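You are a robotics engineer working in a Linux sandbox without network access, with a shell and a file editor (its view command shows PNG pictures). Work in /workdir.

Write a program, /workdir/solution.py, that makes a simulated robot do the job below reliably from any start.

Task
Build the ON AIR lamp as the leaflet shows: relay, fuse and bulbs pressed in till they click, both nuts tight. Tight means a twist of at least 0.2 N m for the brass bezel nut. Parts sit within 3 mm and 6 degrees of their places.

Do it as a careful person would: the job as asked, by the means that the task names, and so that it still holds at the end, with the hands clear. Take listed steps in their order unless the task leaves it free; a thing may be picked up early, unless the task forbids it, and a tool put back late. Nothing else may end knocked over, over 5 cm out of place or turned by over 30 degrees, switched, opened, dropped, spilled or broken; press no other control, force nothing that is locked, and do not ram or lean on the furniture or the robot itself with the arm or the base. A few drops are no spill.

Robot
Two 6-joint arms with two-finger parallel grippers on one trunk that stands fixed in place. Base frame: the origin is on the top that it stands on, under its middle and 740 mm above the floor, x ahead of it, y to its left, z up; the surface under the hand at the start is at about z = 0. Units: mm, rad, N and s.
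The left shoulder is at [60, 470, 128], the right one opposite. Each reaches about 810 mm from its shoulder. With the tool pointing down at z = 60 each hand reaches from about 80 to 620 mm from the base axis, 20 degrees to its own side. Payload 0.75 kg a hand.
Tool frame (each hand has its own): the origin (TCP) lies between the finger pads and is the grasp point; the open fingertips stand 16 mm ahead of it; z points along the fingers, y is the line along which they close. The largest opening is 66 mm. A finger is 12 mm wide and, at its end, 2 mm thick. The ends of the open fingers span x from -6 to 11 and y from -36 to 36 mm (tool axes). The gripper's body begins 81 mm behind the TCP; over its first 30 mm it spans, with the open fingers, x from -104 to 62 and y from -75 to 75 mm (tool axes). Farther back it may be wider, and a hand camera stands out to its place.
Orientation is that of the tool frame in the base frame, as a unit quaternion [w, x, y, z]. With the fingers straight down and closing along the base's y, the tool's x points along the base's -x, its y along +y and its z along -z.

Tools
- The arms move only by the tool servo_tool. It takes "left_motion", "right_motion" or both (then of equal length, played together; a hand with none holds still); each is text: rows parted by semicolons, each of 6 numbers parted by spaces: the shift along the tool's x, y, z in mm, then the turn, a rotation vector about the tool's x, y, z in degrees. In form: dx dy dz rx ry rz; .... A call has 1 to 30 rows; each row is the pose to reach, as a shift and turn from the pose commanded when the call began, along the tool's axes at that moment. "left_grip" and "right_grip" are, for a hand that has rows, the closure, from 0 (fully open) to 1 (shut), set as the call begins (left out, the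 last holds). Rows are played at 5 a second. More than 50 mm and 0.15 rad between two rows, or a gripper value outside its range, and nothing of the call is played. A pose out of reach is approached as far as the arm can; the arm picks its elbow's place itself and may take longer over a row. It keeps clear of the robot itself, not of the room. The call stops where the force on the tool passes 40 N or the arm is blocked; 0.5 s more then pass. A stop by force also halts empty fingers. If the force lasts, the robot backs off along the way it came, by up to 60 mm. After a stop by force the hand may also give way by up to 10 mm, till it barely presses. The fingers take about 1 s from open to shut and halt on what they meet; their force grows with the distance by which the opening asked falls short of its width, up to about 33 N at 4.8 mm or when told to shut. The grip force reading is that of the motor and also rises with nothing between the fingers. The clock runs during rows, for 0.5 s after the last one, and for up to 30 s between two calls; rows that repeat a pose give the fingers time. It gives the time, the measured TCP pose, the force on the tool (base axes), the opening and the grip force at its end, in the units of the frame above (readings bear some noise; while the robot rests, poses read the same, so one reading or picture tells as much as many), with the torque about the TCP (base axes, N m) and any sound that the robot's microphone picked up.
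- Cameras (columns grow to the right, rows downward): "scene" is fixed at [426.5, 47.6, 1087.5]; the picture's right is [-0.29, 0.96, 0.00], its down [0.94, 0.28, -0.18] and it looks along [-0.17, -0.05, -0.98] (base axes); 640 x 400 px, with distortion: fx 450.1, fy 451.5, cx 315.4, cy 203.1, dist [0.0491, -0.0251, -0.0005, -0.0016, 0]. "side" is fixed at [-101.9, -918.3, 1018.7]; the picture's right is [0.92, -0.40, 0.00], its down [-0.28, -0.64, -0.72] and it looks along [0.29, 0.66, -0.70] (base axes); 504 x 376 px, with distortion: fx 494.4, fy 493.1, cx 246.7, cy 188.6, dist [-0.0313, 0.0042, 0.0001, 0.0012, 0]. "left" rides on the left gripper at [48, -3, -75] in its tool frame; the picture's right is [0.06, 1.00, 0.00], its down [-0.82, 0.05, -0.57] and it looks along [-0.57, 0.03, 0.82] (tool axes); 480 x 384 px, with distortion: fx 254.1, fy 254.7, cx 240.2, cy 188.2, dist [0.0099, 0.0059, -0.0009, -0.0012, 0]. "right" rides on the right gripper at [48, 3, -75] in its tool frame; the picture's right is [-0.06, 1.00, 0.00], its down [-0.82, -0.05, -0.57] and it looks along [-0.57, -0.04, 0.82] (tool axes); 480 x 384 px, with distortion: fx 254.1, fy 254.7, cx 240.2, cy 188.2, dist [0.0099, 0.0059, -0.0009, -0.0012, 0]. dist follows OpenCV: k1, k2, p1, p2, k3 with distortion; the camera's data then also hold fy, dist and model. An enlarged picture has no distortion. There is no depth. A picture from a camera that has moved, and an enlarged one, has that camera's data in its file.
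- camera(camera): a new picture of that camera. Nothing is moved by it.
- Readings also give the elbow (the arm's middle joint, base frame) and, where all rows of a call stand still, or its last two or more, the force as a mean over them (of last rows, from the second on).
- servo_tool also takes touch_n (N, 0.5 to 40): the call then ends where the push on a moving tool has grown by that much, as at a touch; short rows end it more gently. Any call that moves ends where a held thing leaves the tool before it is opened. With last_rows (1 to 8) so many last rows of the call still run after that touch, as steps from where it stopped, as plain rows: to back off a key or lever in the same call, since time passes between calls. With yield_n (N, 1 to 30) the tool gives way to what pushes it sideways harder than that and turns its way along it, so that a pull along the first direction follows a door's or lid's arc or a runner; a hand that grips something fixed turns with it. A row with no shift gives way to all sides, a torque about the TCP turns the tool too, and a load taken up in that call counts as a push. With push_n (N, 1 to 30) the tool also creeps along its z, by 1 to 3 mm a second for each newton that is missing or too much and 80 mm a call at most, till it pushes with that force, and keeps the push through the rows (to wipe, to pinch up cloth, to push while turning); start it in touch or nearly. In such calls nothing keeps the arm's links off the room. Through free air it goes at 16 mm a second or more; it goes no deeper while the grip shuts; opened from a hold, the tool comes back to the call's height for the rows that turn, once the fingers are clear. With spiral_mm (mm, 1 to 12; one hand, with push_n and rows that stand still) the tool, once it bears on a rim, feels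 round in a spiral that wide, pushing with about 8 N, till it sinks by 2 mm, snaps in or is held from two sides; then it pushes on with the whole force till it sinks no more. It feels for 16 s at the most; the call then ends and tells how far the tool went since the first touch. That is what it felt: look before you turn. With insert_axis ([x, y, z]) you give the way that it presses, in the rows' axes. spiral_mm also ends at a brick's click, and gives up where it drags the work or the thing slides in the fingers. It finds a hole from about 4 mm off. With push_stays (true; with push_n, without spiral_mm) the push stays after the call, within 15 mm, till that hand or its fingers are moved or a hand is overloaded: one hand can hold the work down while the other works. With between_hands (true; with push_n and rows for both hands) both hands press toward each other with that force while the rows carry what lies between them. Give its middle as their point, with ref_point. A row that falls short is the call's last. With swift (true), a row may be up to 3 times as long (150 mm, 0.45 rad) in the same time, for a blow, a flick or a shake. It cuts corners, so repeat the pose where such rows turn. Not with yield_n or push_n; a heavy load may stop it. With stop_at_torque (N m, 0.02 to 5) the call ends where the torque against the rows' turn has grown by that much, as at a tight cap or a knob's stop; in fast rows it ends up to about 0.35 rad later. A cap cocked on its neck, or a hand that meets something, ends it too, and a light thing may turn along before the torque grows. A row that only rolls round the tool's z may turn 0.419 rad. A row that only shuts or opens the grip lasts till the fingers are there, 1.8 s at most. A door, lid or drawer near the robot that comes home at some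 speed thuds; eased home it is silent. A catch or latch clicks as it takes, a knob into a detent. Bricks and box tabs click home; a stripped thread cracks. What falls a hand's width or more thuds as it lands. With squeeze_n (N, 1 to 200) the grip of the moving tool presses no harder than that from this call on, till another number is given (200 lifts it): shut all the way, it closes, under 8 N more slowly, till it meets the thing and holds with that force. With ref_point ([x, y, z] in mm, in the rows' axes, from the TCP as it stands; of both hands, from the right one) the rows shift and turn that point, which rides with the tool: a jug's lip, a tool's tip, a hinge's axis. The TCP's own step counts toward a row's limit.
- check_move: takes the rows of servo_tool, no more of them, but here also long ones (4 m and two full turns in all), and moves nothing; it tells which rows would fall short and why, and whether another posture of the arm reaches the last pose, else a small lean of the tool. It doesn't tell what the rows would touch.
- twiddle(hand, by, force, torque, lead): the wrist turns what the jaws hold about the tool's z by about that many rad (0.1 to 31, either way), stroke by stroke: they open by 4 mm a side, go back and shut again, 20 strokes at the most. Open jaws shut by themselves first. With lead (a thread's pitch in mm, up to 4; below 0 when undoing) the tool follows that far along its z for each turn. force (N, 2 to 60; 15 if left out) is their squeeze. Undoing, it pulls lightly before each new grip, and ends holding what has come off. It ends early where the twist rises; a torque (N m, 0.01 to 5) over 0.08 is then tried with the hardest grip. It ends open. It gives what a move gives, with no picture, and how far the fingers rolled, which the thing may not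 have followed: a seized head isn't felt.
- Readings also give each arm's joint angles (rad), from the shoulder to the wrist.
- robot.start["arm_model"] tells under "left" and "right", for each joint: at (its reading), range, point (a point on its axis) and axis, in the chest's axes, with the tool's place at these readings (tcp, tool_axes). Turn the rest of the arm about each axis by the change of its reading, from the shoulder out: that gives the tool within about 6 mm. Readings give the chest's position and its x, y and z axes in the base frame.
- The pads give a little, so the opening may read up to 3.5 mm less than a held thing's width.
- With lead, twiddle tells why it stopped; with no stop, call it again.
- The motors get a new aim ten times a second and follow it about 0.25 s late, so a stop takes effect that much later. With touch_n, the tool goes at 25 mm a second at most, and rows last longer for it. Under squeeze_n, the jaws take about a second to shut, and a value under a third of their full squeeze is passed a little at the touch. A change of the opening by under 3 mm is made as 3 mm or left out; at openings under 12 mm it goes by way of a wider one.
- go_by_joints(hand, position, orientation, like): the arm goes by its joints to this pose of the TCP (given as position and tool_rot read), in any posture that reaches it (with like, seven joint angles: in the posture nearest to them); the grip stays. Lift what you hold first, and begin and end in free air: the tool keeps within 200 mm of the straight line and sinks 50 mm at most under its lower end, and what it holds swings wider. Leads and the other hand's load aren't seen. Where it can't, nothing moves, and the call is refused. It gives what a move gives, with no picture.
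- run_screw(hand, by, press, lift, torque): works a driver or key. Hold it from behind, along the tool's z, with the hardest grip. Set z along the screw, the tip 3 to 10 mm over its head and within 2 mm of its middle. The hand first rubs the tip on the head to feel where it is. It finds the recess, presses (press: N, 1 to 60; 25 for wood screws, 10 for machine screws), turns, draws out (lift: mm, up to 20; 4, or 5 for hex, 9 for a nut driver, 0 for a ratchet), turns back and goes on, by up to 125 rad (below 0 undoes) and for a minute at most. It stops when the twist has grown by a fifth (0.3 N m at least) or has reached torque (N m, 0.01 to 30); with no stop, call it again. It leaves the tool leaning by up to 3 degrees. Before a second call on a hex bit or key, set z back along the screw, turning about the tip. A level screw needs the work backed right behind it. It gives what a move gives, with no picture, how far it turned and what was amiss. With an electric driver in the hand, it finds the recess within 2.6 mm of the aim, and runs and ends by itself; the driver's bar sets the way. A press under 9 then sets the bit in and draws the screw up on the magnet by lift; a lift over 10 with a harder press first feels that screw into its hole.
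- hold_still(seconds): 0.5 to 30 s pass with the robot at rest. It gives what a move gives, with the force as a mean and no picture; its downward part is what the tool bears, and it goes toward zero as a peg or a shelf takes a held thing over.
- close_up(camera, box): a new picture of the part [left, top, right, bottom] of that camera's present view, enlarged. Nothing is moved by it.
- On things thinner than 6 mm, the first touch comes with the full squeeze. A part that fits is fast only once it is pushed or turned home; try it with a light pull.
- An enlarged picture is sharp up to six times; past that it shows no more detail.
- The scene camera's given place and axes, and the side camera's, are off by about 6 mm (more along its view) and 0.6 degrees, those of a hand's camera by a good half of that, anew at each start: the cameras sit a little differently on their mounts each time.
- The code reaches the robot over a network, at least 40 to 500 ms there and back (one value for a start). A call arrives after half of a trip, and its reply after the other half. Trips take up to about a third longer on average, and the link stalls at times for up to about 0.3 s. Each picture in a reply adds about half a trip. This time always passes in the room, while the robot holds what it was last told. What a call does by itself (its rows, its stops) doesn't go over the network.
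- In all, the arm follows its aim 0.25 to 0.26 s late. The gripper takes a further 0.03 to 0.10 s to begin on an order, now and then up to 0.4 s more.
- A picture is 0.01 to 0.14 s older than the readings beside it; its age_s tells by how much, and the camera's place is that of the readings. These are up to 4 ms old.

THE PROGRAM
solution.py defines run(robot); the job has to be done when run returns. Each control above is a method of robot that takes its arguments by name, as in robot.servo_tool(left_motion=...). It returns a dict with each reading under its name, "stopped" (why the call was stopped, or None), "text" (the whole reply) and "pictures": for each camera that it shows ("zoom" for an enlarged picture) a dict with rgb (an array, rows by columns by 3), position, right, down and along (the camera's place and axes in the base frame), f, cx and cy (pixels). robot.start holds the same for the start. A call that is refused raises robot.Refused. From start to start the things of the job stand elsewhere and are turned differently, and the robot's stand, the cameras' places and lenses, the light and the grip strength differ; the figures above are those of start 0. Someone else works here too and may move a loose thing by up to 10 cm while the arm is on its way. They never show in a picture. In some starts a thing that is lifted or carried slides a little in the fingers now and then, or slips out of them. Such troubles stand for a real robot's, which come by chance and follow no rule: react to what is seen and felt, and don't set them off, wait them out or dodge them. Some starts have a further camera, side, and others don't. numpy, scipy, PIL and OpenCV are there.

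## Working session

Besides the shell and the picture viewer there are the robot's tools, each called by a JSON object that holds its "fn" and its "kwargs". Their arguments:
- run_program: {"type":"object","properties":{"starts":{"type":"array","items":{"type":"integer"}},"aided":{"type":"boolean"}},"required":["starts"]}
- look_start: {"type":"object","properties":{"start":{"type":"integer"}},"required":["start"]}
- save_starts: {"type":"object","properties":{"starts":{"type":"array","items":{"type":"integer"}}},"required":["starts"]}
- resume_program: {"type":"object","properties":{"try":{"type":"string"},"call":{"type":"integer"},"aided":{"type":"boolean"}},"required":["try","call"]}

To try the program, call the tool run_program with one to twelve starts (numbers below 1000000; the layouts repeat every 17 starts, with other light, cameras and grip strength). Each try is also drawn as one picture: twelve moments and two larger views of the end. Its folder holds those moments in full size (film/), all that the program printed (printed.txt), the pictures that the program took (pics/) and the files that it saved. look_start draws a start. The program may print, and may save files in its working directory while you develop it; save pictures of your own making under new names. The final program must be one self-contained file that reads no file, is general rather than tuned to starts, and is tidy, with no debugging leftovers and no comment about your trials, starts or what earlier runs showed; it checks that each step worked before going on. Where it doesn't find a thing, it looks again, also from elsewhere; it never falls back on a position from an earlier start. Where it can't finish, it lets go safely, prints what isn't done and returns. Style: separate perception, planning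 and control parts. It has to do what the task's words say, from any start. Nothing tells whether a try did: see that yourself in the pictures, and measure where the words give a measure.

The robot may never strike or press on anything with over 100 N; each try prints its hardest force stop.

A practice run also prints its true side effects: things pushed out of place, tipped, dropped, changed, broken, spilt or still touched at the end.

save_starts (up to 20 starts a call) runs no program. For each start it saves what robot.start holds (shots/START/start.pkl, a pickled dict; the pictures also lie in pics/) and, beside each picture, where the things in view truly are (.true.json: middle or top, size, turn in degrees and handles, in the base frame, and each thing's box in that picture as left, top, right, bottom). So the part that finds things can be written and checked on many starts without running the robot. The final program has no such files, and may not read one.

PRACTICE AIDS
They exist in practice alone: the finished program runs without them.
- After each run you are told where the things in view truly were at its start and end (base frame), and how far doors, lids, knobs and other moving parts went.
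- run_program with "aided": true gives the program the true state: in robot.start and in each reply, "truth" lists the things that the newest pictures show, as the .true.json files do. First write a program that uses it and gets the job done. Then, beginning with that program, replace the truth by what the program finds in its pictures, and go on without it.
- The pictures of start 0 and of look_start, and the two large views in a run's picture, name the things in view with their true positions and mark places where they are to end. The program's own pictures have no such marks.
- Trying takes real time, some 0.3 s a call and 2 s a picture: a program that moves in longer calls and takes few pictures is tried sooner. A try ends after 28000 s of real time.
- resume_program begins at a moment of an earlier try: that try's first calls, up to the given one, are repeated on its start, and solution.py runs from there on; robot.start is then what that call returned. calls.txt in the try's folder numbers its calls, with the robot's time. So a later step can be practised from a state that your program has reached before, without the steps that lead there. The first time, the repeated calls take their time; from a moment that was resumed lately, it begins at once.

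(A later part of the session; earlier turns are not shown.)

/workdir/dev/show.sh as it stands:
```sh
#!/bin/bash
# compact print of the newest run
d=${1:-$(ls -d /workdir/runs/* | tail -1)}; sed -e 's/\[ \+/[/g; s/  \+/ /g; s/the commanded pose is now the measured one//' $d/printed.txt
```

{"fn": "resume_program", "kwargs": {"try": "016_start1", "call": 69}}

```text
start 1: the program crashed; ended at 1427 s after 533 calls; force stops 0; side effects: none; picture: runs/021_start1/film.png
truly, at the start (base frame, mm): white reflector grid middle [370.0, 35.0, 32.0], turned -90.0 degrees; red letter lens middle [170.0, -60.0, 17.0], turned -38.0 degrees; red letter lens middle [230.0, -377.0, 17.0], turned 88.0 degrees; red letter lens middle [147.0, 274.0, 11.0], turned 120.0 degrees; red letter lens middle [453.0, 473.0, 11.0], turned -68.0 degrees; red letter lens middle [282.0, 366.0, 21.0], turned -115.0 degrees; black lamp bezel middle [463.0, 35.0, 22.0], turned -90.0 degrees; blue tally relay middle [323.0, 259.0, 19.0], turned -18.0 degrees; orange fuse carrier middle [296.0, -186.0, 17.0], turned 136.0 degrees; push-in bulb middle [477.0, 261.0, 19.0], turned -60.0 degrees; push-in bulb middle [381.0, 459.0, 9.0], turned 60.0 degrees; push-in bulb middle [318.0, 460.0, 9.0], turned -122.0 degrees; push-in bulb middle [307.0, -274.0, 19.0], turned -61.0 degrees; push-in bulb middle [339.0, -359.0, 19.0], turned -146.0 degrees; brass bezel nut middle [504.0, -340.0, 17.0], turned 21.0 degrees; brass bezel nut middle [379.0, -269.0, 17.0], turned 25.0 degrees
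truly, at the end (base frame, mm): white reflector grid middle [260.0, 35.0, 48.0], turned -90.0 degrees; red letter lens middle [260.0, 155.0, 71.0], turned -90.0 degrees; red letter lens middle [260.0, 107.0, 71.0], turned -90.0 degrees; red letter lens middle [260.0, 11.0, 71.0], turned -90.0 degrees; red letter lens middle [260.0, -37.0, 71.0], turned 90.0 degrees; red letter lens middle [260.0, -85.0, 71.0], turned -90.0 degrees; black lamp bezel middle [260.0, 34.0, 73.0], turned -90.0 degrees; blue tally relay middle [272.0, 59.0, 39.0], turned 91.0 degrees; orange fuse carrier middle [246.0, 59.0, 32.0], turned -128.0 degrees; push-in bulb middle [261.0, 11.0, 38.0], turned 129.0 degrees; push-in bulb middle [260.0, 107.0, 37.0], turned 168.0 degrees; push-in bulb middle [260.0, 155.0, 38.0], turned -136.0 degrees; push-in bulb middle [260.0, -37.0, 37.0], turned 167.0 degrees; push-in bulb middle [260.0, -85.0, 38.0], turned 177.0 degrees; brass bezel nut middle [504.0, -340.0, 17.0], turned 21.0 degrees; brass bezel nut middle [135.0, 5.0, 7.0], turned -20.0 degrees
 0.3  0.  20.8] cost 0.2+1.0+0.0 
   #64 hover bezel score 0.96 moved [-0.1 -0.1 0.1] [0.1 0. 0. ] cal 0.1/0.08(0.99,136)
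      at grasp [ 0.6   0.43 -0.21 -0.46  0.02  0.06] opening 65.8 66.0
      closed 57.5 58
   #65 in hand 0.96/0.95 bezel score 0.96 moved [ 0.4 0.1 -0. ] [-0.3 0.2 0. ] cal 0.1/0.03(0.89,19)
   #66 in hand 0.94/0.94 bezel score 0.94 moved [ 0.2 0. -0.2] [ 0.1 -0. -0. ] cal 0.1/0.05(0.95,19)
      lined up 0.59 7 [ 0.41  0.09  0.07  0.35  0.01 -0.  ]
      sunk 6.11 [-1.6  3.5  0.5]
      seated [ 0.04 -1.12 -0.04 -0.13  0.1   0.01] [ 0.8 -0.9  6.5]
   #67 in hand 0.88/0.87 bezel score 0.88 moved [-0.  0. -0.1] [ 0.  0.2 -0. ] cal 0.1/0.04(1.00,95)
      seen [-0.01 -1.17  0.05 -0.01  0.19 -0.01]
   checkpoint 571 done13
STEP 14 nut 158
   plan nut: right lean 0B w25.2 gap 7 G[ 0.  0. 19.] cost 0.0+1.2+0.0 stopover [-125.  -30.    0.]
   #68 examine nut score 0.87 moved [ 0.4 -0.1 -0.6] [-0.3 0.3 -0. ] cal 0.2/0.10(0.96,152)
   plan nut: right lean 0B w25.2 gap 7 G[ 0.  0. 19.] cost 0.0+1.2+0.0 stopover [-125.  -30.    0.]
   #69 hover nut score 0.85 moved [-0.1 0.1 0.2] [0.6 0.1 0. ] cal 0.4/0.09(0.95,205)
      at grasp [0.54 0.31 0.19 0.01 0.09 0.18] opening 38.7 39.2
      closed 23.1 25.2
   #70 in hand 0.97/0.97 nut score 0.97 moved [-0.4 0.1 -0.3] [-0.  0.1 -0. ] cal 0.6/0.05(0.91,140)
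   #71 in hand 0.93/0.99 nut score 0.93 moved [ 0. -0. -0.] [ 0.1 0. -0. ] cal 0.7/0.06(1.00,67)
   plan nut: left lean 0B w25.2 gap 7 G[ 0.  0. 19.] cost 0.0+1.2+0.0 
Traceback (most recent call last):
  File "solution.py", line 5, in run
    steps(bench,0,16)
    ~~~~~^^^^^^^^^^^^
  File "/workdir/dev/job1.py", line 13, in steps
    args=w.bring(part,goal)
  File "/workdir/src/i_skills.py", line 142, in bring
    views = self.bench.examine(arm, part)
  File "/workdir/src/h_bench.py", line 138, in examine
    views.append(self.view_of(arm, part, views, 230 if frame_like else 165))
                 ~~~~~~~~~~~~^^^^^^^^^^^^^^^^^^^^^^^^^^^^^^^^^^^^^^^^^^^^^^
  File "/workdir/src/h_bench.py", line 130, in view_of
    self.travel(arm, q, grip=WIDEST)
    ~~~~~~~~~~~^^^^^^^^^^^^^^^^^^^^^
  File "/workdir/src/h_bench.py", line 36, in travel
    raise Setback("there is no free way for the arm")
core.Setback: there is no free way for the arm
```

```bash
cd /workdir; dev/show.sh /workdir/runs/021_start1 | grep -v "plan\|at grasp\|closed\|checkpoint\|hover\|examine" | cut -c1-230 | head -120
```

```text
STEP 0 relay None
 #3 in hand 0.92/0.96 relay score 0.92 moved [-0. -0. 0.1] [-0.1 -0.4 0.1] cal 0.2/0.09(0.98,163)
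 #4 in hand 0.95/0.97 relay score 0.95 moved [-0. -0.1 0.1] [-0. -0.4 0. ] cal 0.3/0.13(0.99,145)
 #7 in hand 0.63/0.92 relay score 0.63 moved [-0.4 -0.1 -0.1] [0. -0.4 -0.1] cal 0.2/0.10(0.91,164)
 #8 in hand 0.62/0.88 relay score 0.62 moved [0. 0. 0.] [0.1 -0.5 -0.1] cal 0.3/0.17(0.99,103)
 lined up 0.27 4 [0.22 -0.06 0.27 -0.12 0.02 0.5 ]
 sunk 0.67 [-0.35 0.16 8.33] [-1.1 5.7 3.7]
 [310 servo_tool] the left tool went since the first touch: [0.1, -0.2, -2.6] 
 pressed [-0.3 0. 3.89] [-0.38 -0.63]
 clicked False
STEP 1 fuse None
 #11 in hand 0.96/0.98 fuse score 0.96 moved [0.3 -0. 0.2] [0. -0.3 -0. ] cal 0.3/0.08(1.00,109)
 #12 in hand 0.92/0.94 fuse score 0.92 moved [0.1 -0.1 -0.1] [0. 0.3 -0. ] cal 0.9/0.33(0.98,352)
 lined up 0.45 8 [-0.33 0.18 0.55 -0.33 -0.16 -0.11]
 sunk 0.45 [0.11 -0.01 8.25] [-1. -3.1 3.4]
 [400 servo_tool] the right tool went since the first touch: [-0.3, -0.5, -6.9] | heard: snap | stopped in row 3 (right hand): it sank and bears again, or is held from two sides;  
 pressed [0.76 0.69 -0.03] [-1.22 -1.37]
 clicked True
STEP 2 bulb -24
 #15 in hand 0.88/0.90 bulb score 0.88 moved [-0.1 -0.1 0. ] [0.1 0.3 -0.2] cal 0.1/0.06(0.97,72)
 #16 in hand 0.85/0.85 bulb score 0.85 moved [0. 0.1 -0.1] [0. 0.4 -0. ] cal 0.2/0.08(0.97,198)
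 lined up 0.48 8 [0.16 0.34 -0.64 -0.09 0.39 0.5 ]
 sunk -0.08 [-0.06 -0.41 8.08] [-1.8 4.8 7.1]
 [488 servo_tool] the left tool went since the first touch: [1.8, -1.2, -8.1] | stopped in row 3 (left hand): it sank and bears again, or is held from two sides;  
 pressed [3.01 -1.98 0.24] [-2.27 1.19]
 clicked False
STEP 3 bulb 72
 #19 in hand 0.83/0.86 bulb score 0.83 moved [-0.1 0. -0.1] [-0. 0.6 0. ] cal 0.4/0.12(1.00,33)
 #20 in hand 0.79/0.85 bulb score 0.79 moved [-0.1 0.2 0. ] [-0.1 0.3 0.1] cal 0.1/0.18(0.99,229)
 lined up 0.4 4 [-0.27 -0.07 0.59 0.33 -0.4 0.34]
 sunk -0.28 [0.21 0.19 8.28] [-2.4 1.6 7.4]
 [564 servo_tool] the left tool went since the first touch: [-0.4, 0.0, -8.6] | heard: snap | stopped in row 3 (left hand): it sank and bears again, or is held from two sides;  
 pressed [0.51 0.13 -0.16] [-1.01 0.18]
 clicked True
STEP 4 bulb -72
 #23 in hand 0.78/0.85 bulb score 0.78 moved [0.3 -0. 0.1] [0. 0. 0.] cal 0.3/0.08(0.91,159)
 #24 in hand 0.77/0.80 bulb score 0.77 moved [0.3 0.1 0. ] [-0. -0.8 -0. ] cal 0.8/0.05(0.98,171)
 lined up 0.38 5 [-0.29 -0.09 -0.23 0.2 -0.59 -0.34]
 sunk -0.01 [0.54 0.07 8.01] [-0.2 -4.2 2.7]
 [648 servo_tool] the right tool went since the first touch: [-0.9, -0.8, -1.3] | heard: snap | stopped in row 3 (right hand): it sank and bears again, or is held from two sides;  
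 pressed [0.66 0.25 0.05] [-1.37 -1.08]
 clicked True
STEP 5 bulb 120
 #27 in hand 0.82/0.87 bulb score 0.82 moved [-0.1 0.1 -0. ] [0. -0.1 0. ] cal 0.1/0.05(1.00,86)
 #28 in hand 0.71/0.41 bulb score 0.71 moved [0.1 0. 0. ] [0. -0. 0.] cal 0.2/0.10(0.97,113)
 lined up 0.22 3 [-0.1 -0.15 0.04 -0.31 0.14 -0.27]
 sunk 0.65 [-0.21 -0.02 7.35] [0.8 2.5 2.3]
 [745 servo_tool] the left tool went since the first touch: [0.0, 0.4, -0.2] 
 pressed [0.24 -0.23 1.15] [-0.27 -0.92]
 clicked False
STEP 6 bulb -120
 #31 in hand 0.86/0.87 bulb score 0.86 moved [-0.2 -0.1 -0.2] [0.1 0.6 -0.1] cal 0.3/0.06(0.96,53)
 #32 in hand 0.80/0.84 bulb score 0.80 moved [-0. 0.1 -0.1] [-0. 0.2 0. ] cal 0.3/0.11(0.94,211)
 lined up 0.32 1 [0.11 -0.14 -0.62 0.17 -0.23 0.21]
 sunk 1.37 [0.37 -0.32 6.63] [2.5 -1.3 2.4]
 [830 servo_tool] the right tool went since the first touch: [0.5, 0.4, -0.9] 
 pressed [1.67 0.8 0.36] [-0.76 0.5 ]
 clicked False
STEP 7 grid None
 #35 in hand 0.99/0.99 grid score 0.99 moved [0.1 0.1 -0.1] [0.1 0. -0.1] cal 0.4/0.08(0.92,179)
 #36 in hand 0.97/0.97 grid score 0.97 moved [0.1 0.1 -0.1] [0. 0. 0.] cal 0.2/0.06(1.00,33)
 lined up 0.43 1 [-0.18 0.11 -0.06 0.3 0.16 -0.02]
 sunk 5.02 [-0.8 0.5 1. ]
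 seated [0.02 0.21 -0.01 0.19 0.07 0.05] [0.3 1.9 10.1]
 #37 in hand 0.99/0.99 grid score 0.99 moved [-0. -0. -0.] [-0. -0.1 -0. ] cal 0.3/0.02(0.97,115)
 seen [0.06 0.22 0.2 0.05 0.08 0.08]
STEP 8 lens A A
 #40 in hand 0.82/0.84 lens A score 0.82 moved [0.1 0.1 0.1] [0.4 0.4 -0.2] cal 0.2/0.03(1.00,21)
 #41 in hand 0.82/0.88 lens A score 0.82 moved [0.1 0.1 0.7] [-0.3 -1.2 0.1] cal 0.1/0.02(0.99,98)
 lined up 0.1 3 [0.03 -0.04 -0.16 -0.16 0.02 -0.1 ]
 sunk 4.9 [-2.5 5.4 -0.7]
 seated [0.24 0.45 0.16 0.12 -0.12 -0.13] [0. -2.6 8.8]
 #42 in hand 0.89/0.80 lens A score 0.89 moved [-0.1 -0. 0.6] [-0.2 -0.9 -0.1] cal 0.2/0.06(1.00,98)
 seen [0.09 0.44 -0.48 -0.03 0.73 -0.08]
STEP 9 lens I I
 #45 in hand 0.53/0.71 lens I score 0.53 moved [-0.4 0.1 0.4] [0.2 0.9 -0.1] cal 0.1/0.04(1.00,25)
 #46 in hand 0.73/0.80 lens I score 0.73 moved [-0.5 -0. 0.4] [-0.1 0.5 -0.3] cal 0.3/0.05(0.98,61)
 lined up 1.04 12 [0.99 0.19 0.36 0.7 0.04 0.12]
 sunk 1.74 [-2.7 7.3 6.1]
 seated [0.85 -1.34 4.85 -0.25 -0.14 0.16] [1.9 -3. 8.5]
 #47 in hand 0.62/0.61 lens I score 0.62 moved [0.1 -0. -0. ] [-0.2 0.7 0.2] cal 0.1/0.05(0.98,44)
 seen [0.74 -1.01 4.84 0.41 -0.38 0.1 ]
STEP 10 lens N N
 #50 in hand 0.68/0.72 lens N score 0.68 moved [-0.7 -0. 0.2] [-0.1 -1. 0.5] cal 0.5/0.08(0.98,66)
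 #51 in hand 0.70/0.71 lens N score 0.70 moved [-0. -0. 0.3] [0. -0.4 0.2] cal 0.7/0.15(0.99,67)
 lined up 0.44 3 [0.24 0.35 0.2 -0.23 0. -0.01]
 sunk 1.48 [-1.7 -4.6 2.6]
 seated [0.01 1.38 1.3 0.12 -0.1 -0.3 ] [4.3 10.5 2.8]
 #52 in hand 0.61/0.62 lens N score 0.61 moved [0.4 -0. -0.3] [0. -0.5 -0. ] cal 0.4/0.08(1.00,50)
 seen [0.13 1.09 1.44 0.71 -0.18 -0.18]
STEP 11 lens R R
 #55 in hand 0.56/0.75 lens R score 0.56 moved [-0.2 0.1 0.2] [-0.1 1.1 -0.1] cal 0.3/0.03(0.97,96)
 #56 in hand 0.79/0.80 lens R score 0.79 moved [-0.7 0.1 -0.2] [0.1 -1.5 -0.3] cal 0.2/0.06(0.96,47)
 lined up 0.35 3 [-0.05 0.05 -0.84 0.12 -0.25 0.05]
 sunk 1.56 [-2.7 2.9 4. ]
 seated [-0.11 -1. 0.75 -0.26 -0.22 0.05] [-0.7 -0.4 4.8]
 #57 in hand 0.51/0.50 lens R score 0.51 moved [-0. 0.1 0.1] [-0. -0.2 -0.1] cal 0.4/0.08(1.00,58)
 seen [-0.04 -0.97 0.61 -0.52 -0.07 0.25]
STEP 12 lens O O
 #60 in hand 0.90/0.86 lens O score 0.90 moved [-0.6 0.2 0.1] [0. 0.1 0. ] cal 0.5/0.08(0.99,231)
 #61 in hand 0.76/0.77 lens O score 0.76 moved [0.1 -0.1 0.4] [0. -0.4 -0.1] cal 0.6/0.12(0.86,174)
 lined up 0.26 1 [0.07 -0.21 -0.32 -0.16 -0.04 0.01]
 sunk 6.11 [-2. 1.4 1.1]
 seated [0. -0.17 0.24 0.06 -0.11 -179.97] [3.9 -4.8 2.5]
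 #62 in hand 0.78/0.78 lens O score 0.78 moved [-0. 0. 0.2] [-0.1 -0. -0. ] cal 0.4/0.11(0.91,109)
 seen [0.15 -0.36 -0.04 0.28 -0.22 -179.95]
STEP 13 bezel None
 #65 in hand 0.96/0.95 bezel score 0.96 moved [0.4 0.1 -0. ] [-0.3 0.2 0. ] cal 0.1/0.03(0.89,19)
 #66 in hand 0.94/0.94 bezel score 0.94 moved [0.2 0. -0.2] [0.1 -0. -0. ] cal 0.1/0.05(0.95,19)
 lined up 0.59 7 [0.41 0.09 0.07 0.35 0.01 -0. ]
 sunk 6.11 [-1.6 3.5 0.5]
 seated [0.04 -1.12 -0.04 -0.13 0.1 0.01] [0.8 -0.9 6.5]
 #67 in hand 0.88/0.87 bezel score 0.88 moved [-0. 0. -0.1] [0. 0.2 -0. ] cal 0.1/0.04(1.00,95)
 seen [-0.01 -1.17 0.05 -0.01 0.19 -0.01]
STEP 14 nut 158
 #70 in hand 0.97/0.97 nut score 0.97 moved [-0.4 0.1 -0.3] [-0. 0.1 -0. ] cal 0.6/0.05(0.91,140)
 #71 in hand 0.93/0.99 nut score 0.93 moved [0. -0. -0.] [0.1 0. -0. ] cal 0.7/0.06(1.00,67)
Traceback (most recent call last):
```

View /workdir/runs/021_start1/film.png

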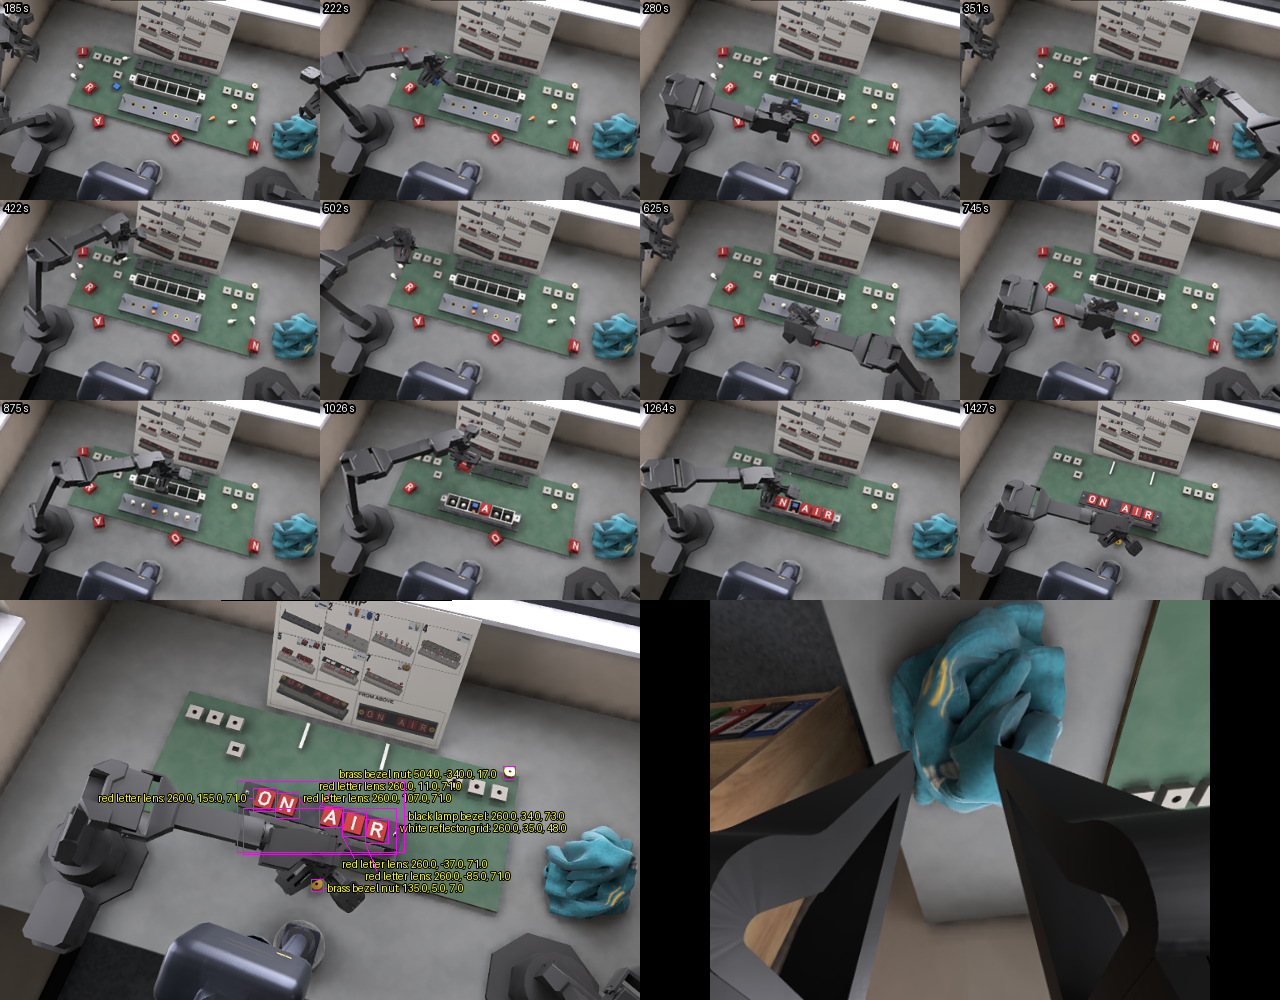

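```bash
cd /workdir; wc -l src/*.py dev/*; cat src/a_geom.py src/b_vision.py
```

```text
      193 src/a_geom.py
      186 src/b_vision.py
      143 src/c_kit.py
      315 src/d_find.py
      141 src/e_arm.py
      232 src/f_motion.py
      326 src/g_plan.py
      165 src/h_bench.py
      150 src/i_skills.py
       30 src/z_dev.py
        0 dev/__pycache__
       55 dev/ba1.py
       50 dev/ba2.py
       32 dev/cal1.py
       13 dev/core.py
       20 dev/det1.py
       13 dev/det2.py
       14 dev/det3.py
        0 dev/dims.pkl
       40 dev/dl.py
       39 dev/exp.py
   232360 dev/hand1.pkl
       25 dev/hand1.py
       35 dev/harness.py
   392929 dev/items_bulb.pkl
   180518 dev/items_lens.pkl
       19 dev/job1.py
       52 dev/kin1.py
      380 dev/layouts.pkl
       15 dev/mont.py
       11 dev/pl.py
       33 dev/plan1.py
       10 dev/plot.py
       20 dev/rect.py
        3 dev/show.sh
    19473 dev/surveys.pkl
       27 dev/sv.py
       18 dev/t1.py
       14 dev/t2.py
       14 dev/t3.py
   828113 total
import functools
import itertools

import cv2
import numpy as np
from scipy.spatial import ConvexHull
from scipy.spatial.transform import Rotation

# ======================================================================================
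# Geometry: poses are 4 x 4 matrices, lengths in mm, angles in degrees unless noted.
# ======================================================================================

UP = np.array([0.0, 0.0, 1.0])


def unit(v):
    return v / np.maximum(np.linalg.norm(v, axis=-1, keepdims=True), 1e-12)


def pose(position=(0, 0, 0), rotation=None):
    T = np.eye(4)
    T[:3, 3] = position
    if rotation is not None:
        T[:3, :3] = rotation
    return T


def shift(x=0.0, y=0.0, z=0.0):
    return pose((x, y, z))


def turn(x=0.0, y=0.0, z=0.0):
    """The pose that turns by a rotation vector."""
    return pose(rotation=Rotation.from_rotvec([x, y, z], degrees=True).as_matrix())


def from_vector(v):
    """Three shifts and a rotation vector as a pose."""
    return shift(*v[:3]) @ turn(*v[3:6])


def to_vector(T):
    return np.r_[T[:3, 3], Rotation.from_matrix(T[:3, :3]).as_rotvec(degrees=True)]


def inverse(T):
    return pose(-T[:3, :3].T @ T[:3, 3], T[:3, :3].T)


def apply(T, points):
    return np.asarray(points, float) @ T[:3, :3].T + T[:3, 3]


def moved(T, v):
    """T shifted and turned about its own origin by a six-vector in the outer axes."""
    return pose(T[:3, 3] + v[:3], turn(*v[3:6])[:3, :3] @ T[:3, :3])


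def difference(goal, T):
    """The six-vector with which moved() takes T to goal."""
    return np.r_[goal[:3, 3] - T[:3, 3], to_vector(goal @ inverse(T))[3:]]


def frame(position, z_axis, y_hint):
    """The pose with this z axis whose y axis is nearest to the hint."""
    z = unit(np.asarray(z_axis, float))
    x = unit(np.cross(y_hint, z))
    return pose(position, np.stack([x, np.cross(z, x), z], 1))


def angle_between(a, b):
    return float(np.degrees(np.arccos(np.clip(unit(a) @ unit(b), -1, 1))))


def heading(v):
    return float(np.degrees(np.arctan2(v[1], v[0])))


def wrapped(angle, period=360.0):
    return (angle + period / 2) % period - period / 2


def ring(radius, z, centre=(0, 0), sides=24):
    a = np.arange(sides) * 2 * np.pi / sides
    return np.stack([centre[0] + radius * np.cos(a), centre[1] + radius * np.sin(a), np.full(sides, z)], 1)


def rectangle(half_x, half_y, z, centre=(0, 0)):
    return np.array([[centre[0] + i * half_x, centre[1] + j * half_y, z]
                     for i, j in ((1, 1), (-1, 1), (-1, -1), (1, -1))], float)


SHARP, SMOOTH, INNER = 0, 1, 2  # An edge shows always, only on the outline, or only within it.


class Shape:
    """A rigid thing as convex solids and the edges that a camera can see on them."""

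    def __init__(self):
        self.corners, self.planes, self._edges = [], [], []

    def solid(self, corners):
        corners = np.asarray(corners, float)
        self.corners.append(corners)
        self.planes.append(np.unique(ConvexHull(corners).equations.round(6), axis=0))
        return self

    def edge(self, a, b, normal_1, normal_2, style=SHARP):
        """An edge between two faces."""
        self._edges.append(np.r_[a, b, normal_1, normal_2, style])
        return self

    def mark(self, outline, normal=UP):
        """A closed line on a face: the rim of a hole, or a print."""
        for a, b in zip(outline, np.roll(outline, -1, 0)):
            self.edge(a, b, normal, normal)
        return self

    def stack(self, outlines, upright=SHARP, ends=SHARP):
        """A convex solid through level outlines, listed from the bottom up."""
        self.solid(np.vstack(outlines))
        following = [np.roll(o, -1, 0) for o in outlines]
        sides = [unit(np.cross(following[k] - outlines[k], outlines[k + 1] - outlines[k]))
                 for k in range(len(outlines) - 1)]
        faces = [np.tile(-UP, (len(outlines[0]), 1))] + sides + [np.tile(UP, (len(outlines[0]), 1))]
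        for k, outline in enumerate(outlines):
            for i, corner in enumerate(outline):
                self.edge(corner, following[k][i], faces[k][i], faces[k + 1][i], SMOOTH if 0 < k < len(sides) else ends)
                if k < len(sides):
                    self.edge(corner, outlines[k + 1][i], sides[k][i - 1], sides[k][i], upright)
        return self

    def rounded(self, half_x, half_y, z0, z1, radius):
        """A box with rounded edges."""
        def outline(z, r):
            corners = rectangle(half_x - radius, half_y - radius, z)
            return np.vstack([corner + np.roll(ring(r, 0, sides=8), -2 * k, 0)[:3] for k, corner in enumerate(corners)])
        steps = ((0, 0.05), (0.3, 0.7), (1, 1))
        self.stack([outline(z0 + radius * rise, radius * share) for rise, share in steps]
                   + [outline(z1 - radius * rise, radius * share) for rise, share in steps[::-1]], SMOOTH, SMOOTH)
        inset = 0.28 * radius
        for edge in Shape().box(half_x - inset, half_y - inset, z0 + inset, z1 - inset).edges:
            step = radius * unit(edge[3:6] - edge[:3])
            self.edge(edge[:3] + step, edge[3:6] - step, edge[6:9], edge[9:12], INNER)
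        return self

    def box(self, half_x, half_y, z0, z1, centre=(0, 0)):
        return self.stack([rectangle(half_x, half_y, z, centre) for z in (z0, z1)])

    def lathe(self, profile, centre=(0, 0), sides=24):
        """A solid of revolution through (radius, z) pairs."""
        return self.stack([ring(r, z, centre, sides) for r, z in profile], SMOOTH)

    def block(self, xs, ys, zs):
        """A solid without visible edges, between these bounds."""
        return self.solid(list(itertools.product(xs, ys, zs)))

    def edges(self):
        return np.array(self._edges)

    def cloud(self):
        """Points along the creases of the solids, for collision tests."""
        points = []
        for corners in self.corners:
            hull = ConvexHull(corners)
            points.append(corners[hull.vertices])
            for face, others in enumerate(hull.neighbors):
                for k, other in enumerate(others):
                    if face < other and hull.equations[face, :3] @ hull.equations[other, :3] < 0.9:
                        a, b = corners[np.delete(hull.simplices[face], k)]
                        count = int(min(np.linalg.norm(b - a) / 3, 10 + np.linalg.norm(b - a) / 12))
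                        points.append(np.linspace(a, b, count + 2)[1:-1])
        return np.vstack(points)

    def hides(self, eye, points):
        """Which points lie behind this shape, seen from the eye (all in its own frame)."""
        hidden = np.zeros(len(points), bool)
        rays = points - eye
        end = 1 - 0.4 / np.maximum(np.linalg.norm(rays, axis=1), 1e-6)
        for planes in self.planes:
            start = planes[:, :3] @ eye + planes[:, 3] + 0.03
            slope = rays @ planes[:, :3].T
            slope[np.abs(slope) < 1e-9] = 1e-9
            t = -start / slope
            enter = np.where(slope < 0, t, 0).max(1)
            hidden |= enter < np.minimum(np.where(slope > 0, t, 1).min(1), end)
        return hidden

    def clearance(self, points):
        """Lower bound of each point's distance from this shape; negative inside."""
        return np.min([(points @ p[:, :3].T + p[:, 3]).max(1) for p in self.planes], axis=0)


# ======================================================================================
# Perception, part 1: cameras and the fitting of shapes to the edges in their pictures.
# ======================================================================================

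EDGE_FAINT, EDGE_STRONG = 0.12, 0.5


class View:
    """One picture with its lens and the camera's pose."""

    def __init__(self, picture, T=None):
        self.rgb = picture["rgb"]
        self.focal = np.array([picture["f"], picture.get("fy", picture["f"])], float)
        self.centre = np.array([picture["cx"], picture["cy"]], float)
        self.dist = np.array(picture.get("dist", np.zeros(5)), float)
        axes = np.stack([picture["right"], picture["down"], picture["along"]], 1)
        self.given = pose(picture["position"], Rotation.from_matrix(axes).as_matrix())
        self.T = self.given if T is None else T
        self.size = np.array(self.rgb.shape[1::-1])
        self.tone = cv2.GaussianBlur(np.sqrt(self.rgb.astype(np.float32) + 4), (0, 0), 0.7)
        self.level, self.screens, self._maps = float(np.median(self.rgb[..., 1])), [], {}

    def pixels(self, local):
        """Pixels of points given in the camera's own frame."""
        x, y = (local[:, :2] / np.maximum(local[:, 2:], 1.0)).T
        k1, k2, p1, p2, k3 = self.dist
        r2 = x * x + y * y
        near = np.minimum(r2, 2.5)
        gain = 1 + near * (k1 + near * (k2 + near * k3))
        return self.centre + self.focal * np.stack([x * gain + 2 * p1 * x * y + p2 * (r2 + 2 * x * x),
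                                                    y * gain + p1 * (r2 + 2 * y * y) + 2 * p2 * x * y], 1)

    def project(self, points):
        return self.pixels(apply(inverse(self.T), np.atleast_2d(points)))

    def contains(self, pixels, margin=0.0):
        return ((pixels >= margin) & (pixels <= self.size - 1 - margin)).all(-1)

    def rays(self, pixels):
        K = np.array([[self.focal[0], 0, self.centre[0]], [0, self.focal[1], self.centre[1]], [0, 0, 1]])
        flat = cv2.undistortPoints(np.asarray(pixels, float).reshape(-1, 1, 2), K, self.dist).reshape(-1, 2)
        return unit(np.c_[flat, np.ones(len(flat))] @ self.T[:3, :3].T)

    def on_level(self, pixels, z):
        """The points at height z that these pixels show."""
        rays = self.rays(pixels)
        return self.T[:3, 3] + rays * ((z - self.T[2, 3]) / rays[:, 2])[:, None]

    def sample(self, pixels, image=None):
        image = self.tone if image is None else image
        pixels = np.asarray(pixels, np.float32)
        grid = pixels.reshape(-1, pixels.shape[-2], 2)
        values = cv2.remap(image, grid[..., 0], grid[..., 1], cv2.INTER_LINEAR, borderMode=cv2.BORDER_REPLICATE)
        return values.reshape(pixels.shape[:-1] + image.shape[2:])

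    def edge_maps(self, blur):
        """Edge strength for each of eight edge directions."""
        blur = round(2 * blur) / 2
        if blur not in self._maps:
            gx, gy = (cv2.Sobel(self.tone, cv2.CV_32F, *d, ksize=3) / 8 for d in ((1, 0), (0, 1)))
            xx, xy, yy = (gx * gx).sum(2), (gx * gy).sum(2), (gy * gy).sum(2)
            total = np.sqrt(xx + yy) + 1e-6
            strength = np.clip((total - EDGE_FAINT) / EDGE_STRONG, 0, 1)
            shares = [(c * c * xx + 2 * c * s * xy + s * s * yy) / total ** 2
                      for c, s, _ in ring(1, 0, sides=16)[:8]]
            self._maps[blur] = np.array([cv2.GaussianBlur((strength * (share ** 4 - 0.15)).astype(np.float32),
                                                          (0, 0), max(blur, 0.5)) for share in shares])
        return self._maps[blur]


class Trace:
    """Points along the edges of a shape that one view should show."""

    def __init__(self, view, shape, relative, screens=(), spacing=4.0):
        """relative is the shape's pose in the camera's frame; screens are (shape, pose) pairs in that frame."""
        edges, eye = shape.edges, inverse(relative)[:3, 3]
        sight = unit(eye - (edges[:, :3] + edges[:, 3:6]) / 2)
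        front_1, front_2 = (sight * edges[:, 6:9]).sum(1), (sight * edges[:, 9:12]).sum(1)
        outline = front_1 * front_2 < 0
        index = np.flatnonzero(np.choose(edges[:, 12].astype(int), [np.maximum(front_1, front_2) > 0.05, outline,
                                                                    np.minimum(front_1, front_2) > 0.15]))
        a, b = (apply(relative, edges[index, k:k + 3]) for k in (0, 3))
        length = np.linalg.norm(view.pixels(a) - view.pixels(b), axis=1) / spacing
        count = np.minimum(length + (index * 0.618) % 1, 150).astype(int)
        self.index = np.repeat(index, count)
        self.share = np.concatenate([(np.arange(n) + 0.5) / n for n in count] + [np.zeros(0)])[:, None]
        self.view, self.points = view, self.points_on(shape)
        local = apply(relative, self.points)
        keep = (local[:, 2] > 20) & view.contains(view.pixels(local), 3)
        keep[keep] = ~shape.hides(eye, self.points[keep])
        for screen, T in screens:
            to_screen = inverse(T)
            keep[keep] = ~screen.hides(to_screen[:3, 3], apply(to_screen, local[keep]))
        self.index, self.share, self.points = self.index[keep], self.share[keep], self.points[keep]
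        self.outline = outline[self.index]
        self.pixels = view.pixels(local[keep])
        ahead = self.points + 0.2 * unit(edges[self.index, 3:6] - edges[self.index, :3])
        self.along = unit(view.pixels(apply(relative, ahead)) - self.pixels)
        self.normal = self.along[:, ::-1] * [1, -1]

    def __len__(self):
        return len(self.points)

    def points_on(self, shape):
        edges = shape.edges[self.index]
        return edges[:, :3] + self.share * (edges[:, 3:6] - edges[:, :3])

    def measure(self, reach):
        """For each point, the offset in pixels to the likeliest picture edge, and that edge's weight."""
        step = 0.5 if reach < 8 else 1.0
        offsets = np.arange(-reach - 2 * step, reach + 2.5 * step, step)
        line = self.pixels[:, None] + offsets[None, :, None] * self.normal[:, None]
        profile = sum(self.view.sample(line + s * self.along[:, None]) for s in (-1.5, 0, 1.5)) / 3
        slope = np.linalg.norm(profile[:, 2:] - profile[:, :-2], axis=2) / (2 * step)
        before, middle, after = slope[:, :-2], slope[:, 1:-1], slope[:, 2:]
        offsets = offsets[2:-2]
        peak = (middle >= before) & (middle > after)
        merit = peak * middle / (middle + EDGE_STRONG) * np.exp(-0.5 * (offsets / (0.7 * reach)) ** 2)
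        rows, best = np.arange(len(self)), merit.argmax(1)
        before, middle, after = before[rows, best], middle[rows, best], after[rows, best]
        fine = 0.5 * (before - after) / np.minimum(before - 2 * middle + after, -1e-6)
        weight = peak[rows, best] * np.clip((middle - EDGE_FAINT) / EDGE_STRONG, 0, 1)
        return offsets[best] + step * np.clip(fine, -0.5, 0.5), weight


def best_slide(traces, maps, reach, stride):
    """The slide in pixels that lays the traces best on the picture's edges, and its score."""
    pixels = np.round(np.vstack([t.pixels for t in traces])).astype(int)
    normal = np.vstack([t.normal for t in traces])
    bins = np.round(np.arctan2(normal[:, 1], normal[:, 0]) / (np.pi / 8)).astype(int) % 8
    reach = int(np.ceil(reach / stride)) * stride
    if not len(pixels):
        return np.zeros(2), 0.0
    low, high = pixels.min(0) - reach, pixels.max(0) + reach + 1
    size, inner = np.array(maps.shape[:0:-1]), np.maximum(low, 0)
    padded = np.pad(maps[:, inner[1]:high[1], inner[0]:high[0]],
                    [(0, 0)] + [(inner[k] - low[k], max(high[k] - size[k], 0)) for k in (1, 0)])
    score = np.zeros((2 * reach // stride + 1,) * 2, np.float32)
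    for (u, v), k in zip(pixels - pixels.min(0), bins):
        score += padded[k, v:v + 2 * reach + 1:stride, u:u + 2 * reach + 1:stride]
    row, column = np.unravel_index(score.argmax(), score.shape)
    return np.array([column, row]) * stride - reach, float(score.max()) / len(pixels)


class Fit:
    """The result of fit_edges: the unknowns, their covariance and how well the edges agree."""

    def __init__(self, x, covariance, support, count):
        self.x, self.covariance, self.support, self.count = x, covariance, support, count


def fit_edges(layout, spread, reaches, start=None, spacing=4.0):
    """Finds the unknowns x that lay shapes on picture edges.

    layout(x) lists (view, shape, its pose in that camera, screens); x is expected at 0 +- spread.
    reaches are the search widths in pixels, from the first round to the last.
    """
    spread = np.asarray(spread, float)
    x = np.zeros(len(spread)) if start is None else np.array(start, float)
    prior = np.diag(spread ** -2.0)
    normal_matrix, support, count = prior, 0.0, 0
    for reach in reaches:
        entries = layout(x)
        traces = [Trace(*entry, spacing=spacing) for entry in entries]
        used = [k for k, trace in enumerate(traces) if len(trace)]
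        count = sum(len(trace) for trace in traces)
        if count < 12:
            return Fit(x, np.diag(spread ** 2), 0.0, count)
        offset, weight = (np.concatenate(part) for part in zip(*(traces[k].measure(reach) for k in used)))
        columns = []
        for nudge in np.eye(len(x)) * 0.01:
            nudged = layout(x + nudge)
            columns.append(np.concatenate([
                ((traces[k].view.pixels(apply(nudged[k][2], traces[k].points_on(nudged[k][1])))
                  - traces[k].pixels) * traces[k].normal).sum(1) for k in used]) / 0.01)
        J, step = np.stack(columns, 1), np.zeros(len(x))
        for scale in (0.6, 0.4, 0.25, 0.25):
            width = max(scale * reach, 0.6)
            trust = weight / (1 + ((offset - J @ step) / width) ** 2) ** 2 / (3 * width) ** 2
            normal_matrix = J.T @ (J * trust[:, None]) + prior
            step = np.linalg.solve(normal_matrix, J.T @ (trust * offset) - prior @ x)
        x = x + step
        support = float(np.mean((weight > 0.15) & (np.abs(offset - J @ step) < max(0.55 * reach, 1.2))))
    return Fit(x, np.linalg.inv(normal_matrix), support, count)wc: dev/__pycache__: Is a directory
```

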